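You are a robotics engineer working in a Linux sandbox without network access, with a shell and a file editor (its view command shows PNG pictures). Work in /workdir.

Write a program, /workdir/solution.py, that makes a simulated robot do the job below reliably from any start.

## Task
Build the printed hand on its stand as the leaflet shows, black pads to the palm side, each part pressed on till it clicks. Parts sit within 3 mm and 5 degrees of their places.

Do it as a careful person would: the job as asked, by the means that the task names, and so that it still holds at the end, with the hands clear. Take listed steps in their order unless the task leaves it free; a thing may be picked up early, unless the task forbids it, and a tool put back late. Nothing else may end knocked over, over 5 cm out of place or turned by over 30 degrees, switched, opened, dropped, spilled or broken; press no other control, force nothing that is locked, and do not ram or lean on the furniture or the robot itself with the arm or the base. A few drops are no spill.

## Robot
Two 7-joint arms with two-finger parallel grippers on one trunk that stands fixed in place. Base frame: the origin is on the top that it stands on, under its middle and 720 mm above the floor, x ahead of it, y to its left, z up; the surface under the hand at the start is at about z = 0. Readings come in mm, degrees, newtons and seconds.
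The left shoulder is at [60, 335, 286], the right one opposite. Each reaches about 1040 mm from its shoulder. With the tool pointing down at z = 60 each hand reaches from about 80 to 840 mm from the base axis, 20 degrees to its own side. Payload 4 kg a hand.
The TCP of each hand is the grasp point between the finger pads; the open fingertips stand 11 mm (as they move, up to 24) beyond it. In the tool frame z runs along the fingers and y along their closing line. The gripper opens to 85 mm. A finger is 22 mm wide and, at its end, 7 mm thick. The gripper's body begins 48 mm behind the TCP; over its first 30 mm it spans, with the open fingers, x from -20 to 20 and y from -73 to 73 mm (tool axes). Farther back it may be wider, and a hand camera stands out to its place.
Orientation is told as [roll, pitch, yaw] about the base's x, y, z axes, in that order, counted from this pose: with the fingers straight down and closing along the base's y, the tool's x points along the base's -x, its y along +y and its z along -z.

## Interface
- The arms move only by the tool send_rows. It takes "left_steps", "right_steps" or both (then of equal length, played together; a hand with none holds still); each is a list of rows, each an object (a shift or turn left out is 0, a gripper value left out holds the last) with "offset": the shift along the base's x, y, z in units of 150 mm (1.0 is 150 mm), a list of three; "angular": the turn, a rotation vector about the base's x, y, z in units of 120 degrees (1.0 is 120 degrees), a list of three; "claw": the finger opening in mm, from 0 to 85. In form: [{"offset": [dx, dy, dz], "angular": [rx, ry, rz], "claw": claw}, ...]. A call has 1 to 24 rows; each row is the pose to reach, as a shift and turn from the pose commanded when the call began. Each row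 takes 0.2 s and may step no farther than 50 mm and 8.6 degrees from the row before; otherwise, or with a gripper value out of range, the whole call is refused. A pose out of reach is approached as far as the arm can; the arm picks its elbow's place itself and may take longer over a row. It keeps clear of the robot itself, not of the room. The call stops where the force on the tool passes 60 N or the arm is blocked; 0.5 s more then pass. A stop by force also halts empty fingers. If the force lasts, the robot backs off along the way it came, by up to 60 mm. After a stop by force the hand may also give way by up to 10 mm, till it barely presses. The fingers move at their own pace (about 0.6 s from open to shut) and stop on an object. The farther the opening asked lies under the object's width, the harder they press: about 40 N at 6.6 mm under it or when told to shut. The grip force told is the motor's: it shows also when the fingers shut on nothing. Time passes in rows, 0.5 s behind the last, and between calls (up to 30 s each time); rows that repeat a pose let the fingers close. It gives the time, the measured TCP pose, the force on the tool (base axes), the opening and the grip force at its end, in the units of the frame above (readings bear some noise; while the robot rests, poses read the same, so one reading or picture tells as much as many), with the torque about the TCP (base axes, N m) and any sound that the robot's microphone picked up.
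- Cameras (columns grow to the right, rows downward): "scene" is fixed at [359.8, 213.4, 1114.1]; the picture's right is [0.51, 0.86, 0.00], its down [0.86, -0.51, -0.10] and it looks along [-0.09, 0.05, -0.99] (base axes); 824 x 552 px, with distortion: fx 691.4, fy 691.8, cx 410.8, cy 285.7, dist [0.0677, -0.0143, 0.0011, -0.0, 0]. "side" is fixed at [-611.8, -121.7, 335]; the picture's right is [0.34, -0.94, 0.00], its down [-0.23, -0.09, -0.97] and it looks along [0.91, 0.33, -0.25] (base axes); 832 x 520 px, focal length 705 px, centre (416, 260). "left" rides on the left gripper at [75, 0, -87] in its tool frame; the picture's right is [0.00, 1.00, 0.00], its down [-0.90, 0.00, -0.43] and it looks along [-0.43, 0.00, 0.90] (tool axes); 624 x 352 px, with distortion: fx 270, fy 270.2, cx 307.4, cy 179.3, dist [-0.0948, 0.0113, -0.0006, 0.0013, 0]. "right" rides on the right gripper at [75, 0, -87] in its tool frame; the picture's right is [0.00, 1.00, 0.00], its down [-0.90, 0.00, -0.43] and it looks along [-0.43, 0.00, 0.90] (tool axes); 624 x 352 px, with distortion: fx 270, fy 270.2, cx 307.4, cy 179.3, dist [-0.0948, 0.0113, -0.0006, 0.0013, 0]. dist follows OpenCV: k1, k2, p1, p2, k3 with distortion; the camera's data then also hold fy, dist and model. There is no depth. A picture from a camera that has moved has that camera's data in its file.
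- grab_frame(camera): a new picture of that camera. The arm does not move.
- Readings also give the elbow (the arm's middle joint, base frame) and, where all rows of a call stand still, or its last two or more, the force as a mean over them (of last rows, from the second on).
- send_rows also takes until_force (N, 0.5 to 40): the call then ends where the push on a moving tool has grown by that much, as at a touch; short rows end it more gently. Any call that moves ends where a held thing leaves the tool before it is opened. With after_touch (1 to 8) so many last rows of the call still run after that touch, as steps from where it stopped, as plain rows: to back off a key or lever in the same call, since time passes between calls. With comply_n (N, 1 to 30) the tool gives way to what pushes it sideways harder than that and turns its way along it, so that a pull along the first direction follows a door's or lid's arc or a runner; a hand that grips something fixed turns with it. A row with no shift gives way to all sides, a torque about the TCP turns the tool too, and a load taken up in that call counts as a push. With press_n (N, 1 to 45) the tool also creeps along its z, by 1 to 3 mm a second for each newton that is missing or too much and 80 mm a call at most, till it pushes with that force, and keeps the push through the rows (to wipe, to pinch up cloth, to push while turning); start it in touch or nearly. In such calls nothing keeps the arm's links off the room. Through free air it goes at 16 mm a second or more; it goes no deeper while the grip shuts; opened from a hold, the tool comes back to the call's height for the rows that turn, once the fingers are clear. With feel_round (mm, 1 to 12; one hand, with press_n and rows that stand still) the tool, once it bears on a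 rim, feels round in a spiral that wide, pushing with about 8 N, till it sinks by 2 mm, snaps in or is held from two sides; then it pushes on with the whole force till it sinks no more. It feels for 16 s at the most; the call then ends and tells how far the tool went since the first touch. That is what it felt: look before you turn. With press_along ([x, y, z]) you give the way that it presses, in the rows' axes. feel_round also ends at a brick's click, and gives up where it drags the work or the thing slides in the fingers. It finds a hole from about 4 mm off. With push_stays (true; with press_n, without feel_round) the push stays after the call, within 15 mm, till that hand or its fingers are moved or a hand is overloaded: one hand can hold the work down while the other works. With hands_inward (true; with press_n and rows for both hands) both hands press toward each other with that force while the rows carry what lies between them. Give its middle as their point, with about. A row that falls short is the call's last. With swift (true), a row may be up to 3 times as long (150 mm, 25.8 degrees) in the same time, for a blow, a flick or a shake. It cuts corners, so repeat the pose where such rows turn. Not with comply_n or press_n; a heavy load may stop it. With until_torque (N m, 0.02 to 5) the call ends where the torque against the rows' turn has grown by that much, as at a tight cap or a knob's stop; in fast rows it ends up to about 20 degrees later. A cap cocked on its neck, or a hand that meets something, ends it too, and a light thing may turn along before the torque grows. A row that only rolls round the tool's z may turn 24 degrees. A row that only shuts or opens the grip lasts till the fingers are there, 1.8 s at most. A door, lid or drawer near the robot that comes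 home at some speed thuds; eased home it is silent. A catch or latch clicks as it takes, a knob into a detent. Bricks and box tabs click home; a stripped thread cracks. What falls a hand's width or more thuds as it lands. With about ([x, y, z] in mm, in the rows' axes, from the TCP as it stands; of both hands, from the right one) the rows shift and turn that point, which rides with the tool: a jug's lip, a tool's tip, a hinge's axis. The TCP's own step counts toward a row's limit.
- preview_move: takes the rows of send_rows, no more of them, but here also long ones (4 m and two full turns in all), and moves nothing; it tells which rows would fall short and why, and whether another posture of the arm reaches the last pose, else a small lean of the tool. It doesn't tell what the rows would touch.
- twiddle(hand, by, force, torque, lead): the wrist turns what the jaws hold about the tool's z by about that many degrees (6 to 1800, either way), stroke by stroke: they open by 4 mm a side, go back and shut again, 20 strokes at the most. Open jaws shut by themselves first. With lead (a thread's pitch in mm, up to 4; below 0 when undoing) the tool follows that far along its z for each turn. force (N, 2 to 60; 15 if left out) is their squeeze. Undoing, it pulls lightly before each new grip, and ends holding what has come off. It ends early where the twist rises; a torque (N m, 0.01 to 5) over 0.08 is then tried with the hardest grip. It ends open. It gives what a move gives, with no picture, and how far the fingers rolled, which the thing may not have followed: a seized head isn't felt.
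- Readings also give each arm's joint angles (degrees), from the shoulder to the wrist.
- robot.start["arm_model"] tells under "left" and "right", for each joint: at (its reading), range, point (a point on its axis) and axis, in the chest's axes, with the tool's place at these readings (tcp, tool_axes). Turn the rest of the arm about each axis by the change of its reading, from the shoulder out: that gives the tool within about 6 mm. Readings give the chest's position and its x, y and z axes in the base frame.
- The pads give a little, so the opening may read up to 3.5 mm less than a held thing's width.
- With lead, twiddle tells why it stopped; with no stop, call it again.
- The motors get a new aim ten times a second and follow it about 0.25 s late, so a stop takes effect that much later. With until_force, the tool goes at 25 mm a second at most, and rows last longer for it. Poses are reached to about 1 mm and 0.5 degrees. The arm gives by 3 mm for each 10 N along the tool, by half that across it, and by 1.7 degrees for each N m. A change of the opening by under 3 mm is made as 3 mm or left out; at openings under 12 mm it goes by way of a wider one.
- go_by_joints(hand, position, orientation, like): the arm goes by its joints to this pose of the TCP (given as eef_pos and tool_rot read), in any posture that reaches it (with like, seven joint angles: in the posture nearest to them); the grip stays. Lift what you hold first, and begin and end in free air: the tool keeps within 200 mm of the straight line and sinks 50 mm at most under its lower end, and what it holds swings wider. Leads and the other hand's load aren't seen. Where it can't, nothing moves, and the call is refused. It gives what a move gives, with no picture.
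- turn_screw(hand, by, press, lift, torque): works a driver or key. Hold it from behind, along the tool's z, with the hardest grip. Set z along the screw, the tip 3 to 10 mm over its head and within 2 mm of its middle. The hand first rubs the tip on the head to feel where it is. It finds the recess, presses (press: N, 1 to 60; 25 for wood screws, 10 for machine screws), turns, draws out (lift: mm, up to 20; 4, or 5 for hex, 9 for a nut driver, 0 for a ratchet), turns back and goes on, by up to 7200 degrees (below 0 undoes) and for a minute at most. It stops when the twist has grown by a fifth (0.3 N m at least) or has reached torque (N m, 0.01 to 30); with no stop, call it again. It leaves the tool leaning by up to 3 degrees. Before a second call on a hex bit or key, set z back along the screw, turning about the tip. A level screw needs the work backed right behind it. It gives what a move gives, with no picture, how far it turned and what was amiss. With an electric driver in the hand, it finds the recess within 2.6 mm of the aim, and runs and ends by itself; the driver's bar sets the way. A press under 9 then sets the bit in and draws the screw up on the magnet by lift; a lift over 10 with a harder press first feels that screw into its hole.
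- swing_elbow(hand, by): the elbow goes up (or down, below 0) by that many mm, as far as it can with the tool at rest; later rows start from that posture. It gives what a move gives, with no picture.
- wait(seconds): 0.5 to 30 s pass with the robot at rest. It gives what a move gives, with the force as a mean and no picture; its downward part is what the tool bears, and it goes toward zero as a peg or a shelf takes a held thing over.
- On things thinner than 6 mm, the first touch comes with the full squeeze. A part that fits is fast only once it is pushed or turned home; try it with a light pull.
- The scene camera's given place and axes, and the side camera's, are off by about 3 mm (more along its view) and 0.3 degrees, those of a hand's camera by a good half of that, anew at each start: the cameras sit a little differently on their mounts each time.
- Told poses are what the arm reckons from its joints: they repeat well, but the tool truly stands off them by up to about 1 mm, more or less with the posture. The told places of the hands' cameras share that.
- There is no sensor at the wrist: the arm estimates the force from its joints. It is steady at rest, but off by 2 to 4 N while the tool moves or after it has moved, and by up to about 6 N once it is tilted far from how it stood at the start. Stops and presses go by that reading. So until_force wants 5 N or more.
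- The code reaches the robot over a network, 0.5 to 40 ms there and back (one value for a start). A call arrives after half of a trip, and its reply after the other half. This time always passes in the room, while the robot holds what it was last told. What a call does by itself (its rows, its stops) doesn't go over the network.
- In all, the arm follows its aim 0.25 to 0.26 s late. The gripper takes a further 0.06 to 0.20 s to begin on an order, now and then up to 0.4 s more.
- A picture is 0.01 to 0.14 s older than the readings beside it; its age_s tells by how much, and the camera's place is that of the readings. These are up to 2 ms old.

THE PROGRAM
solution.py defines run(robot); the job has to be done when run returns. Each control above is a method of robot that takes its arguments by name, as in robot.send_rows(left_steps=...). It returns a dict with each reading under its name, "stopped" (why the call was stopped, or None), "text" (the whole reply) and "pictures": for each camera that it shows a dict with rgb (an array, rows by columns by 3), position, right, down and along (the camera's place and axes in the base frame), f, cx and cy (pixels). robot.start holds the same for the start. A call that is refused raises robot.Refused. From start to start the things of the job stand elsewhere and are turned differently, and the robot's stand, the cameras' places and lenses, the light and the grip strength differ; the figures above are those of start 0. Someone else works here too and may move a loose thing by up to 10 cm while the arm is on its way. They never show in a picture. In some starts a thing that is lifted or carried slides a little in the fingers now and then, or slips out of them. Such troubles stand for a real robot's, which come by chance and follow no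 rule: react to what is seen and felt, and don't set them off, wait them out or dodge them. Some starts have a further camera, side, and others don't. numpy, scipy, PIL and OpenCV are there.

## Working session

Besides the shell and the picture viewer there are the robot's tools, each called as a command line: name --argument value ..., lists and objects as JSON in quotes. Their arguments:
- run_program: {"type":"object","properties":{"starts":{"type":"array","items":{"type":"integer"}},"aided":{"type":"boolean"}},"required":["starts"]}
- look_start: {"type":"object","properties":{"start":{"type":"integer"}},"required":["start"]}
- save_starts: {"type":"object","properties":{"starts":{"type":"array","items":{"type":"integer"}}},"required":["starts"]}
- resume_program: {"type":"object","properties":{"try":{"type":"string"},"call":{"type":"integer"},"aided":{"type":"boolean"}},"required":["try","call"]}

Start 0 reads:
clock: 0.0
left_eef_pos: [443.7, 540.9, 281.1]
left_tool_rot: [0.0, 0.0, 0.0]
left_wrist_force: [0.0, 0.0, 0.0]
left_ft_torque: [0.0, 0.0, 0.0]
left_grip_width: 85.2
left_grip_force: 0.0
left_joint angles: [-3.4, 20.9, 36.4, 89.1, -12.7, 74.2, -138.6]
left_elbow: [213.0, 346.1, 678.0]
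right_eef_pos: [374.4, 25.6, 252.9]
right_tool_rot: [-0.1, 0.1, -0.2]
right_wrist_force: [0.0, 0.0, 0.0]
right_ft_torque: [0.0, 0.0, 0.0]
right_grip_width: 85.2
right_grip_force: 0.0
right_joint angles: [47.1, 25.3, -1.9, 84.1, 0.8, 70.8, 130.7]
right_elbow: [185.8, -202.1, 666.1]
chest position: [-0.2, 0.1, 285.9]
chest axes: [[1.0, 0.0, 0.0], [0.0, 1.0, 0.0], [0.0, 0.0, 1.0]]
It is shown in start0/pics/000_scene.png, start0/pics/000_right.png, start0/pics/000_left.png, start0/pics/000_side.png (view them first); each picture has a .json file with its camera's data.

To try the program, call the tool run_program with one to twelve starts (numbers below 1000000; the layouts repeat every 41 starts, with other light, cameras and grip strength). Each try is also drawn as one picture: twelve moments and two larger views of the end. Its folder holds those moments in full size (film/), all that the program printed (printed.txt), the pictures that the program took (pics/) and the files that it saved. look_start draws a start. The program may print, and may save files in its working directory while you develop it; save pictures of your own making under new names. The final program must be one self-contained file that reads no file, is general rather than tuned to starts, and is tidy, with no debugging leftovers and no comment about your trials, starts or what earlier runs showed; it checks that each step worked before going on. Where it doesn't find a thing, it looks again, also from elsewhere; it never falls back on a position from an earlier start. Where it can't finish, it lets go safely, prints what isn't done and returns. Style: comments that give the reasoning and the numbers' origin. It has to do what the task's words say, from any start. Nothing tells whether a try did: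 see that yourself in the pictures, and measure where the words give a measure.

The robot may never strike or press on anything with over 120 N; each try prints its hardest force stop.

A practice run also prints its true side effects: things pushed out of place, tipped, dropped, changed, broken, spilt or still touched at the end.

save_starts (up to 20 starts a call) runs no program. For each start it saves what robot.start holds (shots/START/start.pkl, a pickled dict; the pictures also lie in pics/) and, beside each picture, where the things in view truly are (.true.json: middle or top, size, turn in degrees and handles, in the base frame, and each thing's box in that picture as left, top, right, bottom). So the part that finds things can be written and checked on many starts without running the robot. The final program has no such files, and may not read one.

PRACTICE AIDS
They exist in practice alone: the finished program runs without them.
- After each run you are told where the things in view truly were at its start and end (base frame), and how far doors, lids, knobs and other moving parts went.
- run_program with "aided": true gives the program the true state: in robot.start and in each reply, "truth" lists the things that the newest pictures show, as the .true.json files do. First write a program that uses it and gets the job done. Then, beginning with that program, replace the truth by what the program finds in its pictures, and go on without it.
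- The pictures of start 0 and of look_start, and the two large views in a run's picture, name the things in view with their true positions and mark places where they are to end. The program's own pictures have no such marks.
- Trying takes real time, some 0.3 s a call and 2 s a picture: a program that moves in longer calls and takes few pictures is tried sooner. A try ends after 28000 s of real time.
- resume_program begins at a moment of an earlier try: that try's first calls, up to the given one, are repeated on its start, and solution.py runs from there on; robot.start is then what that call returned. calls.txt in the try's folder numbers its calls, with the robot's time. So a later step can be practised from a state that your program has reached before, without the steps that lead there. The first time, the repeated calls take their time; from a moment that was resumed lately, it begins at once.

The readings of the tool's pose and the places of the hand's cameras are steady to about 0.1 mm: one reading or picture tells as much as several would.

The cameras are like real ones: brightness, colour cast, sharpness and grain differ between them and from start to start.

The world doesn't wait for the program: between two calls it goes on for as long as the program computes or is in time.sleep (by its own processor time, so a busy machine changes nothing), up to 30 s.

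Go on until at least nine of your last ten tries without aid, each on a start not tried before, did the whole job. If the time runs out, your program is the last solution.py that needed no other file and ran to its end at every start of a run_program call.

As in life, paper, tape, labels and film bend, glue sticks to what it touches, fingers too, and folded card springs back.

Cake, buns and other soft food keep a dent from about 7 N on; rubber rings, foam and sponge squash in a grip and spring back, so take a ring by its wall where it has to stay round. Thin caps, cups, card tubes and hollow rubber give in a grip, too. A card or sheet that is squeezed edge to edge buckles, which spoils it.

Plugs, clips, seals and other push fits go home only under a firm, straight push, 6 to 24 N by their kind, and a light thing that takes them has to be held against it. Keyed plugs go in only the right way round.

```bash
cd /workdir && ls -laR . | head -50 && for f in start0/pics/*.json; do echo $f; cat $f; echo; done
```

```text
.:
total 16
drwxr-xr-x  4 agent agent 4096 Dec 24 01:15 .
drwxr-xr-x 22 root  root  4096 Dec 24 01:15 ..
drwxr-xr-x  2 agent agent 4096 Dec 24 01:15 pics
drwxr-xr-x  3 agent agent 4096 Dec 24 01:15 start0

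./pics:
total 8
drwxr-xr-x 2 agent agent 4096 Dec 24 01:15 .
drwxr-xr-x 4 agent agent 4096 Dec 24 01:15 ..

./start0:
total 12
drwxr-xr-x 3 agent agent 4096 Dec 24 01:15 .
drwxr-xr-x 4 agent agent 4096 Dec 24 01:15 ..
drwxr-xr-x 2 agent agent 4096 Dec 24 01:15 pics

./start0/pics:
total 1768
drwxr-xr-x 2 agent agent   4096 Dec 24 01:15 .
drwxr-xr-x 3 agent agent   4096 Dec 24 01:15 ..
-rw-r--r-- 1 agent agent    266 Jan  1  1970 000_left.json
-rw-r--r-- 1 agent agent 271402 Jan  1  1970 000_left.png
-rw-r--r-- 1 agent agent    271 Jan  1  1970 000_right.json
-rw-r--r-- 1 agent agent 291542 Jan  1  1970 000_right.png
-rw-r--r-- 1 agent agent    268 Jan  1  1970 000_scene.json
-rw-r--r-- 1 agent agent 679273 Jan  1  1970 000_scene.png
-rw-r--r-- 1 agent agent    196 Jan  1  1970 000_side.json
-rw-r--r-- 1 agent agent 534561 Jan  1  1970 000_side.png
start0/pics/000_left.json
{"position": [368.6, 540.8, 367.6], "right": [-0.0021, 1.0, 0.0018], "down": [0.9029, 0.001, 0.43], "along": [0.43, 0.0026, -0.9029], "f": 270.0, "cx": 307.4, "cy": 179.3, "fy": 270.2, "dist": [-0.0948, 0.0113, -0.0006, 0.0013, 0], "model": "radial", "age_s": 0.037}
start0/pics/000_right.json
{"position": [299.8, 25.0, 340.4], "right": [0.0026, 1.0, 0.0006], "down": [0.9039, -0.0026, 0.4276], "along": [0.4276, -0.0005, -0.9039], "f": 270.0, "cx": 307.4, "cy": 179.3, "fy": 270.2, "dist": [-0.0948, 0.0113, -0.0006, 0.0013, 0], "model": "radial", "age_s": 0.022}
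start0/pics/000_scene.json
{"position": [359.8, 213.4, 1114.1], "right": [0.5086, 0.861, 0.0], "down": [0.8567, -0.5061, -0.0999], "along": [-0.086, 0.0508, -0.995], "f": 691.4, "cx": 410.8, "cy": 285.7, "fy": 691.8, "dist": [0.0677, -0.0143, 0.0011, -0.0, 0], "model": "radial", "age_s": 0.028}
start0/pics/000_side.json
{"position": [-611.8, -121.7, 335.0], "right": [0.3433, -0.9392, 0.0], "down": [-0.2326, -0.085, -0.9688], "along": [0.9099, 0.3326, -0.2477], "f": 705.4, "cx": 416.0, "cy": 260.0, "age_s": 0.015}
```

View /workdir/start0/pics/000_scene.png

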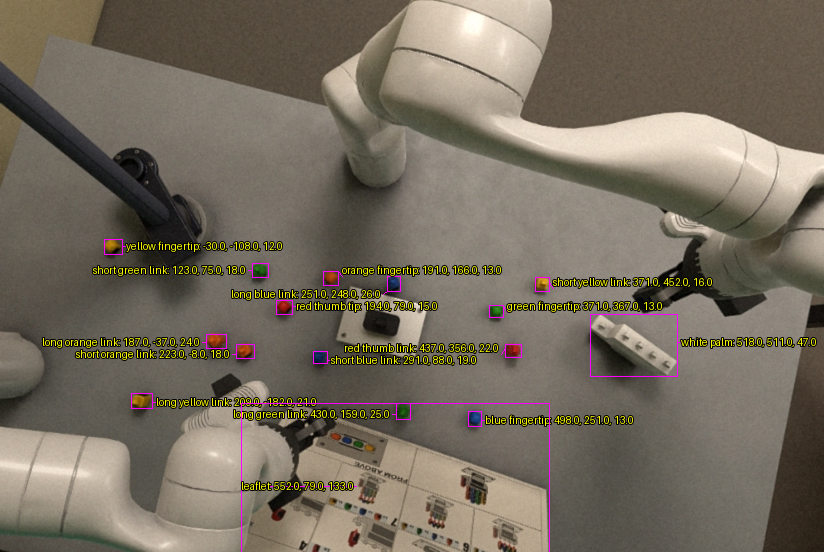

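View /workdir/start0/pics/000_right.png

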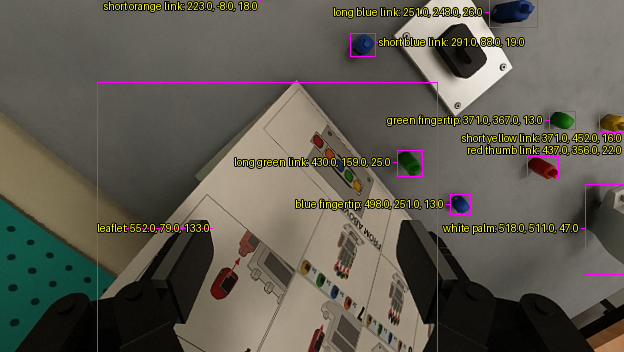

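View /workdir/start0/pics/000_left.png

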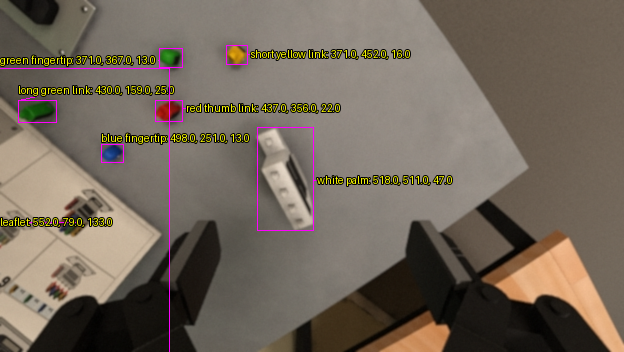

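View /workdir/start0/pics/000_side.png

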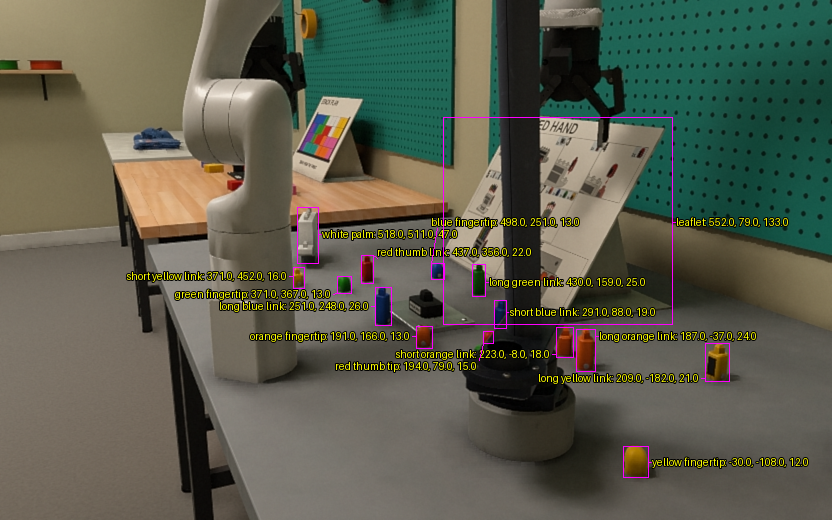

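save_starts --starts '[0,1,2,3,4,5,6,7,8,9,10,11,12,13,14,15,16,17,18,19]'

```text
shots/0: start.pkl, pics/000_scene.true.json, pics/000_right.true.json, pics/000_left.true.json, pics/000_side.true.json
shots/1: start.pkl, pics/000_scene.true.json, pics/000_right.true.json, pics/000_left.true.json, pics/000_side.true.json
shots/2: start.pkl, pics/000_scene.true.json, pics/000_right.true.json, pics/000_left.true.json, pics/000_side.true.json
shots/3: start.pkl, pics/000_scene.true.json, pics/000_right.true.json, pics/000_left.true.json, pics/000_side.true.json
shots/4: start.pkl, pics/000_scene.true.json, pics/000_right.true.json, pics/000_left.true.json, pics/000_side.true.json
shots/5: start.pkl, pics/000_scene.true.json, pics/000_right.true.json, pics/000_left.true.json, pics/000_side.true.json
shots/6: start.pkl, pics/000_scene.true.json, pics/000_right.true.json, pics/000_left.true.json, pics/000_side.true.json
shots/7: start.pkl, pics/000_scene.true.json, pics/000_right.true.json, pics/000_left.true.json, pics/000_side.true.json
shots/8: start.pkl, pics/000_scene.true.json, pics/000_right.true.json, pics/000_left.true.json, pics/000_side.true.json
shots/9: start.pkl, pics/000_scene.true.json, pics/000_right.true.json, pics/000_left.true.json, pics/000_side.true.json
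shots/10: start.pkl, pics/000_scene.true.json, pics/000_right.true.json, pics/000_left.true.json, pics/000_side.true.json
shots/11: start.pkl, pics/000_scene.true.json, pics/000_right.true.json, pics/000_left.true.json, pics/000_side.true.json
shots/12: start.pkl, pics/000_scene.true.json, pics/000_right.true.json, pics/000_left.true.json, pics/000_side.true.json
shots/13: start.pkl, pics/000_scene.true.json, pics/000_right.true.json, pics/000_left.true.json, pics/000_side.true.json
shots/14: start.pkl, pics/000_scene.true.json, pics/000_right.true.json, pics/000_left.true.json, pics/000_side.true.json
shots/15: start.pkl, pics/000_scene.true.json, pics/000_right.true.json, pics/000_left.true.json, pics/000_side.true.json
shots/16: start.pkl, pics/000_scene.true.json, pics/000_right.true.json, pics/000_left.true.json, pics/000_side.true.json
shots/17: start.pkl, pics/000_scene.true.json, pics/000_right.true.json, pics/000_left.true.json, pics/000_side.true.json
shots/18: start.pkl, pics/000_scene.true.json, pics/000_right.true.json, pics/000_left.true.json, pics/000_side.true.json
shots/19: start.pkl, pics/000_scene.true.json, pics/000_right.true.json, pics/000_left.true.json, pics/000_side.true.json
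```

```bash
cd /workdir && ls -R shots | head -30; nproc; free -g; python3 -V; python3 -c "import cv2, scipy, numpy; print(cv2.__version__, scipy.__version__, numpy.__version__)"; pip list 2>/dev/null | head -50
```

```text
shots:
0
1
10
11
12
13
14
15
16
17
18
19
2
3
4
5
6
7
8
9

shots/0:
pics
start.pkl

shots/0/pics:
000_left.json
000_left.png
000_left.true.json
2
               total        used        free      shared  buff/cache   available
Mem:               3           0           3           0           0           3
Swap:              0           0           0
Python 3.13.15
4.12.0 1.16.1 2.3.5
```

```bash
cd /workdir && cat shots/0/pics/000_scene.true.json; echo; python3 -c "
import pickle
s=pickle.load(open('shots/0/start.pkl','rb'))
for k,v in s.items():
    if k=='pictures':
        for c,p in v.items(): print(c,{a:(b if a!='rgb' else b.shape) for a,b in p.items()})
    else: print(k,':',v)
"; python3 -c "help('modules')" 2>/dev/null | tr -s ' ' '\n' | grep -v '^_' | tr '\n' ' ' | cut -c1-3000; which gcc g++ cc
```

```text
{"time_s": 0.0, "things": [{"name": "white palm", "centre": [518.0, 511.0, 47.0], "size": [122.0, 26.0, 94.0], "yaw": -157.0, "tilt": 0, "foot_top_z": [0.0, 94.0], "box": [590, 314, 677, 376]}, {"name": "long yellow link", "centre": [209.0, -182.0, 21.0], "size": [19.0, 19.0, 41.0], "yaw": -134.0, "tilt": 0, "foot_top_z": [0.0, 41.0], "box": [131, 393, 152, 408]}, {"name": "long green link", "centre": [430.0, 159.0, 25.0], "size": [19.0, 19.0, 49.0], "yaw": 125.0, "tilt": 0, "foot_top_z": [0.0, 49.0], "box": [396, 403, 410, 419]}, {"name": "long blue link", "centre": [251.0, 248.0, 26.0], "size": [19.0, 19.0, 52.0], "yaw": 81.0, "tilt": 0, "foot_top_z": [0.0, 52.0], "box": [387, 276, 400, 291]}, {"name": "long orange link", "centre": [187.0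, -37.0, 24.0], "size": [19.0, 19.0, 48.0], "yaw": 19.0, "tilt": 0, "foot_top_z": [0.0, 48.0], "box": [206, 334, 226, 348]}, {"name": "red thumb link", "centre": [437.0, 356.0, 22.0], "size": [19.0, 19.0, 44.0], "yaw": 140.0, "tilt": 0, "foot_top_z": [0.0, 44.0], "box": [505, 344, 521, 357]}, {"name": "short yellow link", "centre": [371.0, 452.0, 16.0], "size": [19.0, 19.0, 31.0], "yaw": -134.0, "tilt": 0, "foot_top_z": [0.0, 31.0], "box": [535, 277, 549, 291]}, {"name": "short green link", "centre": [123.0, 75.0, 18.0], "size": [19.0, 19.0, 36.0], "yaw": -20.0, "tilt": 0, "foot_top_z": [0.0, 36.0], "box": [252, 263, 268, 277]}, {"name": "short blue link", "centre": [291.0, 88.0, 19.0], "size": [19.0, 19.0, 38.0], "yaw": 54.0, "tilt": 0, "foot_top_z": [0.0, 38.0], "box": [313, 351, 327, 363]}, {"name": "short orange link", "centre": [223.0, -8.0, 18.0], "size": [19.0, 19.0, 35.0], "yaw": 95.0, "tilt": 0, "foot_top_z": [0.0, 35.0], "box": [236, 344, 254, 358]}, {"name": "red thumb tip", "centre": [194.0, 79.0, 15.0], "size": [19.0, 19.0, 29.0], "yaw": 107.0, "tilt": 0, "foot_top_z": [0.0, 29.0], "box": [276, 300, 292, 314]}, {"name": "yellow fingertip", "centre": [-30.0, -108.0, 12.0], "size": [19.0, 19.0, 23.0], "yaw": 102.0, "tilt": 0, "foot_top_z": [0.0, 23.0], "box": [104, 239, 122, 254]}, {"name": "green fingertip", "centre": [371.0, 367.0, 13.0], "size": [19.0, 19.0, 25.0], "yaw": 154.0, "tilt": 0, "foot_top_z": [0.0, 25.0], "box": [489, 305, 503, 317]}, {"name": "blue fingertip", "centre": [498.0, 251.0, 13.0], "size": [19.0, 19.0, 26.0], "yaw": 42.0, "tilt": 0, "foot_top_z": [0.0, 26.0], "box": [468, 411, 481, 426]}, {"name": "orange fingertip", "centre": [191.0, 166.0, 13.0], "size": [19.0, 19.0, 25.0], "yaw": 18.0, "tilt": 0, "foot_top_z": [0.0, 25.0], "box": [323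, 271, 338, 285]}, {"name": "leaflet", "centre": [552.0, 79.0, 133.0], "size": [420.0, 193.0, 265.0], "yaw": -139.0, "tilt": 0, "foot_top_z": [0.0, 265.0], "box": [241, 403, 549, 574]}]}
stopped : None
text : clock: 0.0
left_eef_pos: [443.7, 540.9, 281.1]
left_tool_rot: [0.0, 0.0, 0.0]
left_wrist_force: [0.0, 0.0, 0.0]
left_ft_torque: [0.0, 0.0, 0.0]
left_grip_width: 85.2
left_grip_force: 0.0
left_joint angles: [-3.4, 20.9, 36.4, 89.1, -12.7, 74.2, -138.6]
left_elbow: [213.0, 346.1, 678.0]
right_eef_pos: [374.4, 25.6, 252.9]
right_tool_rot: [-0.1, 0.1, -0.2]
right_wrist_force: [0.0, 0.0, 0.0]
right_ft_torque: [0.0, 0.0, 0.0]
right_grip_width: 85.2
right_grip_force: 0.0
right_joint angles: [47.1, 25.3, -1.9, 84.1, 0.8, 70.8, 130.7]
right_elbow: [185.8, -202.1, 666.1]
chest position: [-0.2, 0.1, 285.9]
chest axes: [[1.0, 0.0, 0.0], [0.0, 1.0, 0.0], [0.0, 0.0, 1.0]]
clock : 0.0
left_eef_pos : [443.7, 540.9, 281.1]
left_tool_rot : [0.0, 0.0, 0.0]
left_wrist_force : [0.0, 0.0, 0.0]
left_ft_torque : [0.0, 0.0, 0.0]
left_grip_width : 85.2
left_grip_force : 0.0
left_joint angles : [-3.4, 20.9, 36.4, 89.1, -12.7, 74.2, -138.6]
left_elbow : [213.0, 346.1, 678.0]
right_eef_pos : [374.4, 25.6, 252.9]
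right_tool_rot : [-0.1, 0.1, -0.2]
right_wrist_force : [0.0, 0.0, 0.0]
right_ft_torque : [0.0, 0.0, 0.0]
right_grip_width : 85.2
right_grip_force : 0.0
right_joint angles : [47.1, 25.3, -1.9, 84.1, 0.8, 70.8, 130.7]
right_elbow : [185.8, -202.1, 666.1]
chest position : [-0.2, 0.1, 285.9]
chest axes : [[1.0, 0.0, 0.0], [0.0, 1.0, 0.0], [0.0, 0.0, 1.0]]
scene {'position': array([ 359.8,  213.4, 1114.1]), 'right': array([0.5086, 0.861 , 0.    ]), 'down': array([ 0.8567, -0.5061, -0.0999]), 'along': array([-0.086 ,  0.0508, -0.995 ]), 'f': 691.4, 'cx': 410.8, 'cy': 285.7, 'fy': 691.8, 'dist': array([ 0.0677, -0.0143,  0.0011, -0.    ,  0.    ]), 'model': 'radial', 'age_s': 0.028, 'rgb': (552, 824, 3)}
right {'position': array([299.8,  25. , 340.4]), 'right': array([2.6e-03, 1.0e+00, 6.0e-04]), 'down': array([ 0.9039, -0.0026,  0.4276]), 'along': array([ 4.276e-01, -5.000e-04, -9.039e-01]), 'f': 270.0, 'cx': 307.4, 'cy': 179.3, 'fy': 270.2, 'dist': array([-0.0948,  0.0113, -0.0006,  0.0013,  0.    ]), 'model': 'radial', 'age_s': 0.022, 'rgb': (352, 624, 3)}
left {'position': array([368.6, 540.8, 367.6]), 'right': array([-0.0021,  1.    ,  0.0018]), 'down': array([0.9029, 0.001 , 0.43  ]), 'along': array([ 0.43  ,  0.0026, -0.9029]), 'f': 270.0, 'cx': 307.4, 'cy': 179.3, 'fy': 270.2, 'dist': array([-0.0948,  0.0113, -0.0006,  0.0013,  0.    ]), 'model': 'radial', 'age_s': 0.037, 'rgb': (352, 624, 3)}
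side {'position': array([-611.8, -121.7,  335. ]), 'right': array([ 0.3433, -0.9392,  0.    ]), 'down': array([-0.2326, -0.085 , -0.9688]), 'along': array([ 0.9099,  0.3326, -0.2477]), 'f': 705.4, 'cx': 416.0, 'cy': 260.0, 'age_s': 0.015, 'rgb': (520, 832, 3)}
arm_model : {'left': {'at': [-3.4, 20.92, 36.41, 89.06, -12.72, 74.21, -138.56], 'range': [[-175.0, 175.0], [-126.0, 126.0], [-175.0, 175.0], [2.0, 145.0], [-175.0, 175.0], [-117.0, 117.0], [-175.0, 175.0]], 'point': [[60.0, 330.0, -128.3], [59.7, 335.4, 0.0], [134.3, 346.2, 196.5], [213.1, 345.7, 391.7], [367.2, 473.6, 333.7], [443.7, 541.0, 304.8], [443.8, 540.9, 137.4]], 'axis': [[0.0, 0.0, -1.0], [-0.0592, 0.9982, 0.0], [0.3565, 0.0211, 0.9341], [-0.6012, 0.7705, 0.212], [0.721, 0.6373, -0.272], [-0.6623, 0.7493, 0.0002], [0.0, 0.0002, -1.0]], 'slides': [False, False, False, False, False, False, False], 'tcp': [443.8, 541.0, -4.7], 'tool_axes': [[-1.0, -0.0007, 0.0], [-0.0007, 1.0, 0.0002], [0.0, 0.0002, -1.0]]}, 'right': {'at': [47.07, 25.25, -1.9, 84.14, 0.79, 70.77, 130.73], 'range': [[-175.0, 175.0], [-126.0, 126.0], [-175.0, 175.0], [2.0, 145.0], [-175.0, 175.0], [-117.0, 117.0], [-175.0, 175.0]], 'point': [[60.0, -330.0, -128.3], [63.9, -333.7, 0.0], [129.7, -272.3, 190.3], [186.1, -202.4, 380.7], [310.1, -49.6, 311.6], [375.4, 26.0, 276.5], [374.9, 25.9, 109.0]], 'axis': [[0.0, 0.0, 1.0], [-0.7322, 0.6811, 0.0], [-0.2906, -0.3123, -0.9045], [-0.7521, 0.6589, 0.0141], [-0.6181, -0.7127, 0.3317], [-0.7552, 0.6555, 0.0011], [0.0025, 0.0012, 1.0]], 'slides': [False, False, False, False, False, False, False], 'tcp': [374.5, 25.7, -33.0], 'tool_axes': [[-1.0, 0.0039, 0.0025], [0.0039, 1.0, -0.0012], [-0.0025, -0.0012, -1.0]]}}
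 Please wait a moment while I gather a list of all available modules... OpenGL fcntl readline PIL filecmp reprlib fileinput resource fnmatch rlcompleter fractions robot_link fsspec runpy ftplib sched functools scipy gc secrets genericpath select getopt selectors getpass shelve gettext shlex glfw shutil glob signal graphlib site grp smtplib gzip socket hashlib socketserver heapq sqlite3 hmac sre_compile html sre_constants http sre_parse idlelib ssl imaplib stat importlib statistics importlib_resources string inspect stringprep io struct ipaddress subprocess abc itertools symtable absl json sys antigravity keyword sysconfig argparse linecache syslog array locale tabnanny ast logging tarfile asyncio lzma tempfile atexit mailbox termios base64 marshal test bdb math textwrap binascii mimetypes this bisect mmap threading builtins modulefinder time bz2 mujoco timeit cProfile multiprocessing tkinter calendar netrc token cmath ntpath tokenize cmd nturl2path tomllib code numbers trace codecs numpy traceback codeop opcode tracemalloc collections operator tty colorsys optparse turtle compileall os turtledemo concurrent pathlib types configparser pdb typing contextlib pickle typing_extensions contextvars pickletools unicodedata copy pkgutil unittest copyreg platform urllib csv plistlib uuid ctypes poplib venv curses posix warnings cv2 posixpath wave dataclasses pprint weakref datetime profile webbrowser dbm pstats wsgiref decimal pty xml difflib pwd xmlrpc dis py_compile xxlimited doctest pyclbr xxlimited_35 email pydoc xxsubtype encodings pydoc_data zipapp ensurepip pyexpat zipfile enum queue zipimport errno quopri zipp etils random zlib faulthandler re zoneinfo Enter any module name to get more help. Or, type "modules spam" to search for modules whose name or summary contain the string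 "spam". which: no gcc in (/usr/local/sbin:/usr/local/bin:/usr/sbin:/usr/bin:/sbin:/bin)
which: no g++ in (/usr/local/sbin:/usr/local/bin:/usr/sbin:/usr/bin:/sbin:/bin)
which: no cc in (/usr/local/sbin:/usr/local/bin:/usr/sbin:/usr/bin:/sbin:/bin)
```

save_starts --starts '[20,21,22,23,24,25,26,27,28,29,30,31,32,33,34,35,36,37,38,39]'

```text
shots/20: start.pkl, pics/000_scene.true.json, pics/000_right.true.json, pics/000_left.true.json, pics/000_side.true.json
shots/21: start.pkl, pics/000_scene.true.json, pics/000_right.true.json, pics/000_left.true.json, pics/000_side.true.json
shots/22: start.pkl, pics/000_scene.true.json, pics/000_right.true.json, pics/000_left.true.json, pics/000_side.true.json
shots/23: start.pkl, pics/000_scene.true.json, pics/000_right.true.json, pics/000_left.true.json, pics/000_side.true.json
shots/24: start.pkl, pics/000_scene.true.json, pics/000_right.true.json, pics/000_left.true.json, pics/000_side.true.json
shots/25: start.pkl, pics/000_scene.true.json, pics/000_right.true.json, pics/000_left.true.json, pics/000_side.true.json
shots/26: start.pkl, pics/000_scene.true.json, pics/000_right.true.json, pics/000_left.true.json, pics/000_side.true.json
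shots/27: start.pkl, pics/000_scene.true.json, pics/000_right.true.json, pics/000_left.true.json, pics/000_side.true.json
shots/28: start.pkl, pics/000_scene.true.json, pics/000_right.true.json, pics/000_left.true.json, pics/000_side.true.json
shots/29: start.pkl, pics/000_scene.true.json, pics/000_right.true.json, pics/000_left.true.json, pics/000_side.true.json
shots/30: start.pkl, pics/000_scene.true.json, pics/000_right.true.json, pics/000_left.true.json, pics/000_side.true.json
shots/31: start.pkl, pics/000_scene.true.json, pics/000_right.true.json, pics/000_left.true.json, pics/000_side.true.json
shots/32: start.pkl, pics/000_scene.true.json, pics/000_right.true.json, pics/000_left.true.json, pics/000_side.true.json
shots/33: start.pkl, pics/000_scene.true.json, pics/000_right.true.json, pics/000_left.true.json, pics/000_side.true.json
shots/34: start.pkl, pics/000_scene.true.json, pics/000_right.true.json, pics/000_left.true.json, pics/000_side.true.json
shots/35: start.pkl, pics/000_scene.true.json, pics/000_right.true.json, pics/000_left.true.json, pics/000_side.true.json
shots/36: start.pkl, pics/000_scene.true.json, pics/000_right.true.json, pics/000_left.true.json, pics/000_side.true.json
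shots/37: start.pkl, pics/000_scene.true.json, pics/000_right.true.json, pics/000_left.true.json, pics/000_side.true.json
shots/38: start.pkl, pics/000_scene.true.json, pics/000_right.true.json, pics/000_left.true.json, pics/000_side.true.json
shots/39: start.pkl, pics/000_scene.true.json, pics/000_right.true.json, pics/000_left.true.json, pics/000_side.true.json
```

save_starts --starts '[40,41,42,82]'

```text
shots/40: start.pkl, pics/000_scene.true.json, pics/000_right.true.json, pics/000_left.true.json, pics/000_side.true.json
shots/41: start.pkl, pics/000_scene.true.json, pics/000_right.true.json, pics/000_left.true.json, pics/000_side.true.json
shots/42: start.pkl, pics/000_scene.true.json, pics/000_right.true.json, pics/000_left.true.json, pics/000_side.true.json
shots/82: start.pkl, pics/000_scene.true.json, pics/000_right.true.json, pics/000_left.true.json, pics/000_side.true.json
```

```bash
mkdir -p /workdir/dev /workdir/v && cd /workdir && cat > dev/montage.py <<'E'
import sys, cv2, numpy as np
def montage(ims, cols, scale=1.0, labels=None, interp=None):
    ims=[cv2.resize(i,None,fx=scale,fy=scale,interpolation=interp or (cv2.INTER_AREA if scale<1 else cv2.INTER_CUBIC)) for i in ims]
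    h=max(i.shape[0] for i in ims); w=max(i.shape[1] for i in ims)
    rows=(len(ims)+cols-1)//cols
    out=np.zeros((rows*h,cols*w,3),np.uint8)
    for k,i in enumerate(ims):
        y,x=(k//cols)*h,(k%cols)*w
        out[y:y+i.shape[0],x:x+i.shape[1]]=i
        if labels: cv2.putText(out,str(labels[k]),(x+3,y+13),0,0.42,(0,255,255),1)
    return out
if __name__=='__main__':
    out,cols,scale=sys.argv[1],int(sys.argv[2]),float(sys.argv[3])
    fs=sys.argv[4:]
    cv2.imwrite(out,montage([cv2.imread(f) for f in fs],cols,scale,[f[-28:] for f in fs]))
E
python3 dev/montage.py v/m.png 3 0.6 shots/{1,2,3,4,5,6,7,8,9}/pics/000_scene.png
```

```text
(no output)
```

View /workdir/v/m.png

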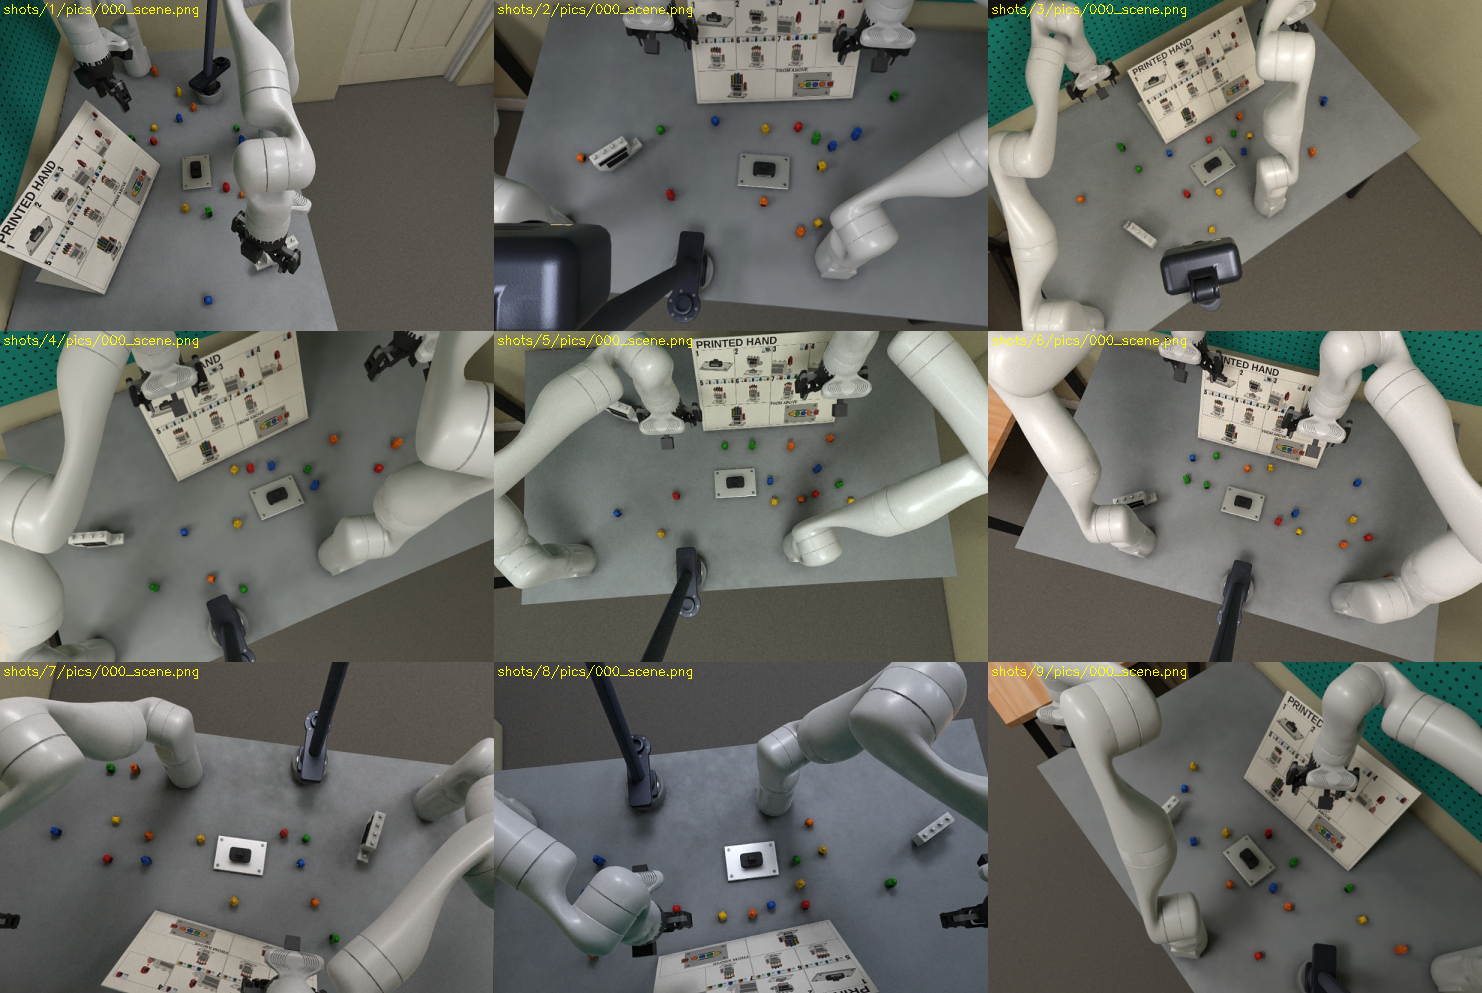

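```bash
cd /workdir && cat > dev/lay.py <<'E'
import json,glob,pickle,numpy as np,cv2,sys
sys.path.insert(0,'dev')
from montage import montage
def truth(s):
    T={}
    for f in glob.glob(f'shots/{s}/pics/*.true.json'):
        for t in json.load(open(f))['things']: T[t['name']]=t
    return T
if __name__=='__main__':
    ims=[]
    col={'yellow':(0,220,255),'green':(0,180,0),'blue':(255,80,0),'orange':(0,120,255),'red':(0,0,255),'white':(255,255,255),'leaflet':(200,200,150)}
    names={}
    for s in list(range(43))+[82]:
        T=truth(s); st=pickle.load(open(f'shots/{s}/start.pkl','rb'))
        im=np.full((330,420,3),60,np.uint8)
        P=lambda x,y:(int(210-y*0.28),int(250-x*0.28))
        for c in [(0,0),(60,330),(60,-330)]: cv2.circle(im,P(*c),13,(200,200,200),1)
        for n,t in T.items():
            names.setdefault(n,set()).add(tuple(t['size'])+(t['tilt'],))
            c=[v for k,v in col.items() if k in n]; c=c[0] if c else (255,0,255)
            a=np.radians(t['yaw']); R=np.array([[np.cos(a),-np.sin(a)],[np.sin(a),np.cos(a)]])
            pts=[P(*(np.array(t['centre'][:2])+R@(np.array(t['size'][:2])/2*np.array(q)))) for q in [(1,1),(1,-1),(-1,-1),(-1,1)]]
            cv2.fillPoly(im,[np.array(pts)],c)
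        for h in ('left','right'): cv2.drawMarker(im,P(*st[h+'_eef_pos'][:2]),(255,0,255),0,8)
        cv2.rectangle(im,(0,0),(419,329),(0,0,0))
        ims.append(im)
        L=T.get('leaflet',{})
        print(s,len(T),list(st['pictures']),[st['pictures'][c]['rgb'].shape[:2] for c in ('scene','left')],round(st['pictures']['left']['f']),round(st['pictures']['right']['f']),round(st['pictures']['scene']['f']),np.round(st['pictures']['scene']['position']),L.get('centre'),L.get('yaw'),st['left_eef_pos'][2],st['right_eef_pos'][2])
    for n,v in names.items(): print(n,v)
    cv2.imwrite('v/lay1.png',montage(ims[:20],5,0.9,list(range(20))))
    cv2.imwrite('v/lay2.png',montage(ims[20:],5,0.9,list(range(20,44))))
E
python3 dev/lay.py | sed "s/\['scene', 'right', 'left'//"
```

```text
0 16 , 'side'] [(552, 824), (352, 624)] 270 270 691 [ 360.  213. 1114.] [552.0, 79.0, 133.0] -139.0 281.1 252.9
1 16 , 'side'] [(552, 824), (352, 624)] 270 270 570 [700. 718. 928.] [578.0, 94.0, 133.0] -154.0 255.9 275.7
2 16 , 'side'] [(552, 824), (352, 624)] 270 270 749 [-148. -125. 1079.] [568.0, -155.0, 133.0] -83.0 253.0 277.7
3 16 , 'side'] [(552, 824), (352, 624)] 270 270 749 [-2.240e+02  1.000e+00  1.432e+03] [524.0, -372.0, 133.0] -90.0 300.7 360.1
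4 16 , 'side'] [(552, 824), (352, 624)] 270 270 683 [  16.  -51. 1107.] [529.0, -213.0, 133.0] -85.0 360.2 347.7
5 16 , 'side'] [(552, 824), (352, 624)] 270 270 609 [  45. -144. 1142.] [540.0, -268.0, 133.0] -90.0 261.3 331.8
6 16 , 'side'] [(552, 824), (352, 624)] 270 270 575 [ -31.    5. 1103.] [549.0, 51.0, 133.0] -90.0 323.4 355.6
7 16 , 'side'] [(552, 824), (352, 624)] 270 270 734 [ 441. -107. 1143.] [560.0, -149.0, 133.0] -98.0 285.7 251.3
8 16 , 'side'] [(552, 824), (352, 624)] 270 270 749 [ 453.  195. 1128.] [499.0, 219.0, 133.0] -85.0 285.2 265.2
9 16 , 'side'] [(552, 824), (352, 624)] 270 270 666 [ -89.  202. 1083.] [504.0, 22.0, 133.0] -129.0 284.8 295.6
10 16 , 'side'] [(552, 824), (352, 624)] 270 270 658 [-250.  280. 1093.] [510.0, 138.0, 133.0] -84.0 292.9 256.7
11 16 , 'side'] [(552, 824), (352, 624)] 270 270 644 [  26.   75. 1056.] [547.0, 290.0, 133.0] -89.0 292.3 331.6
12 16 , 'side'] [(552, 824), (352, 624)] 270 270 703 [ -18.  119. 1123.] [536.0, 5.0, 133.0] -89.0 267.7 303.0
13 16 , 'side'] [(552, 824), (352, 624)] 270 270 660 [ 499. -540. 1076.] [481.0, -40.0, 133.0] -36.0 360.3 276.4
14 16 , 'side'] [(552, 824), (352, 624)] 270 270 641 [-165.  400. 1109.] [481.0, -4.0, 133.0] -138.0 312.9 297.8
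15 16 , 'side'] [(552, 824), (352, 624)] 270 270 638 [-125.   28. 1074.] [532.0, -41.0, 133.0] -96.0 360.2 294.9
16 16 , 'side'] [(552, 824), (352, 624)] 270 270 644 [ -62.   82. 1113.] [563.0, 112.0, 133.0] -88.0 262.7 312.8
17 16 , 'side'] [(552, 824), (352, 624)] 270 270 635 [ 396.  191. 1061.] [503.0, -9.0, 133.0] -127.0 298.6 282.7
18 16 , 'side'] [(552, 824), (352, 624)] 270 270 626 [ -72.  223. 1146.] [514.0, 282.0, 133.0] -86.0 350.3 311.6
19 16 , 'side'] [(552, 824), (352, 624)] 270 270 635 [-101.  154. 1247.] [505.0, 105.0, 133.0] -97.0 274.6 285.8
20 16 , 'side'] [(552, 824), (352, 624)] 270 270 706 [ -10.  100. 1080.] [543.0, -241.0, 133.0] -89.0 360.3 273.4
21 16 , 'side'] [(552, 824), (352, 624)] 270 270 722 [-108.    7. 1101.] [547.0, 34.0, 133.0] -100.0 268.1 337.4
22 16 , 'side'] [(552, 824), (352, 624)] 270 270 670 [ 140.  -74. 1176.] [505.0, -54.0, 133.0] -83.0 360.2 282.3
23 16 , 'side'] [(552, 824), (352, 624)] 270 270 650 [ 416.  289. 1104.] [481.0, 77.0, 133.0] -137.0 348.6 344.0
24 16 , 'side'] [(552, 824), (352, 624)] 270 270 535 [ 478. -344. 1139.] [535.0, -108.0, 133.0] -40.0 360.0 312.3
25 16 , 'side'] [(552, 824), (352, 624)] 270 270 706 [  -9.  164. 1046.] [471.0, -28.0, 133.0] -122.0 302.0 335.4
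26 16 , 'side'] [(552, 824), (352, 624)] 270 270 674 [-171.  278. 1108.] [433.0, -20.0, 133.0] -141.0 273.9 256.1
27 16 , 'side'] [(552, 824), (352, 624)] 270 270 680 [ 306.  202. 1161.] [541.0, 36.0, 133.0] -98.0 358.8 297.7
28 16 , 'side'] [(552, 824), (352, 624)] 270 270 583 [  -8.  160. 1155.] [478.0, 160.0, 133.0] -87.0 337.9 342.5
29 16 , 'side'] [(552, 824), (352, 624)] 270 270 749 [ -45.  -16. 1115.] [485.0, 87.0, 133.0] -89.0 334.1 329.7
30 16 , 'side'] [(552, 824), (352, 624)] 270 270 562 [  17.   70. 1071.] [516.0, -83.0, 133.0] -103.0 300.9 258.7
31 16 , 'side'] [(552, 824), (352, 624)] 270 270 655 [ 408. -145. 1163.] [446.0, -43.0, 133.0] -42.0 314.1 328.1
32 16 , 'side'] [(552, 824), (352, 624)] 270 270 749 [-124.   85. 1058.] [523.0, 169.0, 133.0] -99.0 353.1 261.4
33 16 , 'side'] [(552, 824), (352, 624)] 270 270 614 [ 336. -123. 1033.] [528.0, -156.0, 133.0] -49.0 350.3 280.7
34 16 , 'side'] [(552, 824), (352, 624)] 270 270 662 [-158.  148. 1042.] [496.0, 137.0, 133.0] -90.0 270.9 322.7
35 16 , 'side'] [(552, 824), (352, 624)] 270 270 739 [ 1.000e+00 -4.200e+01  1.169e+03] [495.0, 107.0, 133.0] -84.0 313.8 291.3
36 16 , 'side'] [(552, 824), (352, 624)] 270 270 616 [-70. 142. 968.] [489.0, 6.0, 133.0] -129.0 347.7 329.6
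37 16 , 'side'] [(552, 824), (352, 624)] 270 270 582 [-164.  199.  978.] [446.0, -58.0, 133.0] -125.0 317.4 351.3
38 16 , 'side'] [(552, 824), (352, 624)] 270 270 640 [ 389.   24. 1017.] [552.0, -50.0, 133.0] -42.0 360.2 323.2
39 16 , 'side'] [(552, 824), (352, 624)] 270 270 749 [ 521. -211. 1104.] [562.0, -207.0, 133.0] -76.0 360.3 278.9
40 16 , 'side'] [(552, 824), (352, 624)] 270 270 652 [-183.  -34. 1130.] [548.0, 143.0, 133.0] -94.0 283.3 341.8
41 16 , 'side'] [(552, 824), (352, 624)] 270 270 600 [ 402.  266. 1108.] [552.0, 79.0, 133.0] -139.0 308.2 340.6
42 16 , 'side'] [(552, 824), (352, 624)] 270 270 592 [828. 766. 780.] [578.0, 94.0, 133.0] -154.0 349.0 331.8
82 16 , 'side'] [(552, 824), (352, 624)] 270 270 567 [ 330.  238. 1118.] [552.0, 79.0, 133.0] -139.0 271.2 359.5
white palm {(122.0, 26.0, 94.0, 0)}
long yellow link {(19.0, 19.0, 41.0, 0)}
long green link {(19.0, 19.0, 49.0, 0)}
long blue link {(19.0, 19.0, 52.0, 0)}
long orange link {(19.0, 19.0, 48.0, 0)}
red thumb link {(19.0, 19.0, 44.0, 0)}
short yellow link {(19.0, 19.0, 31.0, 0)}
short green link {(19.0, 19.0, 36.0, 0)}
short blue link {(19.0, 19.0, 38.0, 0)}
short orange link {(19.0, 19.0, 35.0, 0)}
red thumb tip {(19.0, 19.0, 29.0, 0)}
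yellow fingertip {(19.0, 19.0, 23.0, 0)}
green fingertip {(19.0, 19.0, 25.0, 0)}
blue fingertip {(19.0, 19.0, 26.0, 0)}
orange fingertip {(19.0, 19.0, 25.0, 0)}
leaflet {(420.0, 193.0, 265.0, 0)}
```

View /workdir/v/lay1.png

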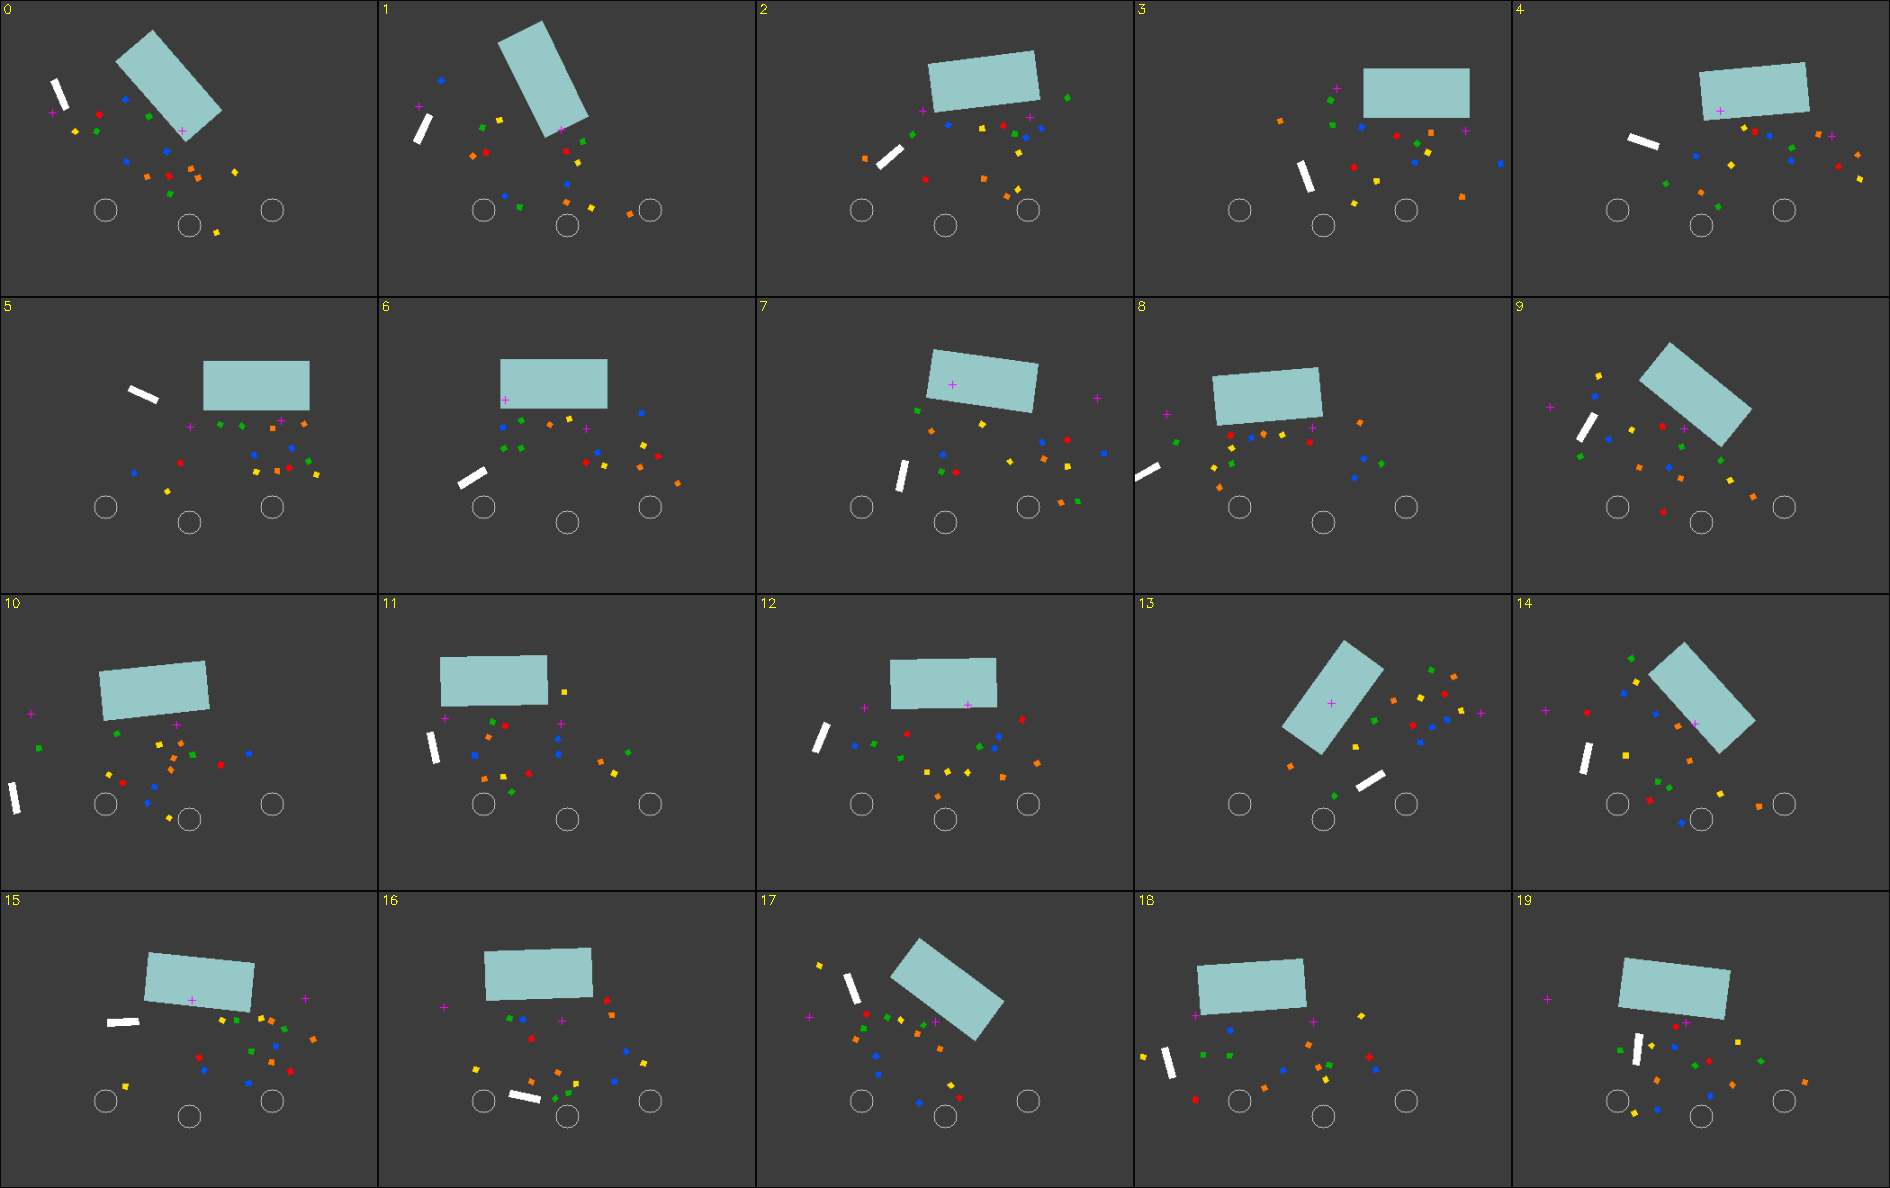

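```bash
cd /workdir && cat > dev/base.py <<'E'
import pickle, time
import numpy as np, cv2
from scipy.spatial.transform import Rotation as Rot
R0=np.diag([-1.,1,-1])
def rz(d): return Rot.from_euler('z',d,degrees=True).as_matrix()
def ry(d): return Rot.from_euler('y',d,degrees=True).as_matrix()
def rx(d): return Rot.from_euler('x',d,degrees=True).as_matrix()
class Bot:
    def __init__(s,robot):
        s.r=robot; s.last=robot.start; s.log=[]
        s.cmd={h:s.pose(h) for h in('left','right')}
    def pose(s,h):
        return np.array(s.last[h+'_eef_pos'],float), Rot.from_euler('xyz',s.last[h+'_tool_rot'],degrees=True).as_matrix()@R0
    def move(s,h,p,R=None,claw=None,step=40,astep=7,hold=0,**kw):
        p=np.array(p,float)
        p0,Rs=s.cmd[h]
        if R is None: R=Rs
        rv=Rot.from_matrix(R@Rs.T).as_rotvec(degrees=True)
        n=int(max(1,np.ceil(np.linalg.norm(p-p0)/step),np.ceil(np.linalg.norm(rv)/astep)))
        k=0
        while k<n:
            m=min(24-hold,n-k)
            rows=[dict(offset=list((p-p0)*(i+1)/n/150),angular=list(rv*(i+1)/n/120)) for i in range(m)]
            rows+= [dict(rows[-1]) for _ in range(hold)]
            if claw is not None:
                for r in rows: r['claw']=claw
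            t=time.time()
            s.last=s.r.send_rows(**{h+'_steps':rows},**kw); k+=m
            if s.last['stopped']:
                print('STOP',s.last['stopped']); s.cmd[h]=s.pose(h); return s.last
        s.cmd[h]=(p,R)
        q,Q=s.pose(h)
        print(h,'t',s.last['clock'],'real',round(time.time()-t,1),'err',np.round(q-p,1),np.round(Rot.from_matrix(Q@R.T).as_rotvec(degrees=True),1),'F',s.last[h+'_wrist_force'],'w',s.last[h+'_grip_width'],'q',s.last[h+'_joint angles'],list(s.last['pictures']))
        return s.last
    def snap(s,cam,tag):
        t=time.time()
        r=s.r.grab_frame(camera=cam)
        s.log.append((tag,cam,r))
        return r
    def save(s):
        pickle.dump(s.log,open('log.pkl','wb'))
def campose(target,dist,az,el):
    """tool pose so that the hand camera looks at target, heading az, elevation el down"""
    R=rz(az)@ry(-(64.6-el))@R0
    along=R@np.array([-.429,0,.903])
    c=np.array(target)-dist*along
    return c-R@np.array([75,0,-87]),R
E
cat dev/base.py - > solution.py <<'E'
def run(robot):
    b=Bot(robot)
    T={t['name']:t for t in robot.start['truth']}
    print(robot.start['truth'][0], [t['name'] for t in robot.start['truth']])
    L=T['leaflet']; c=np.array(L['centre']); a=L['yaw']+90
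    f=rz(a)@[1,0,0]; l=rz(a)@[0,1,0]
    h='left'
    r=b.move('right',[350,-450,330]); print(r['text'],list(r))
    first=True
    for z,u in [(195,110),(195,0),(195,-110),(120,-110),(120,0),(120,110),(50,100),(50,-100)]:
        t=c*[1,1,0]+f*((z-133)/265*193)+l*u+[0,0,z]
        p,R=campose(t,175,a,36 if z>100 else 45)
        if first: b.move(h,b.cmd[h][0]+[-80,0,80]); first=False
        b.move(h,p,R); r=b.snap(h,'leaf')
    print(r['text'],list(r))
    b.save()
E
```

```text
(no output)
```

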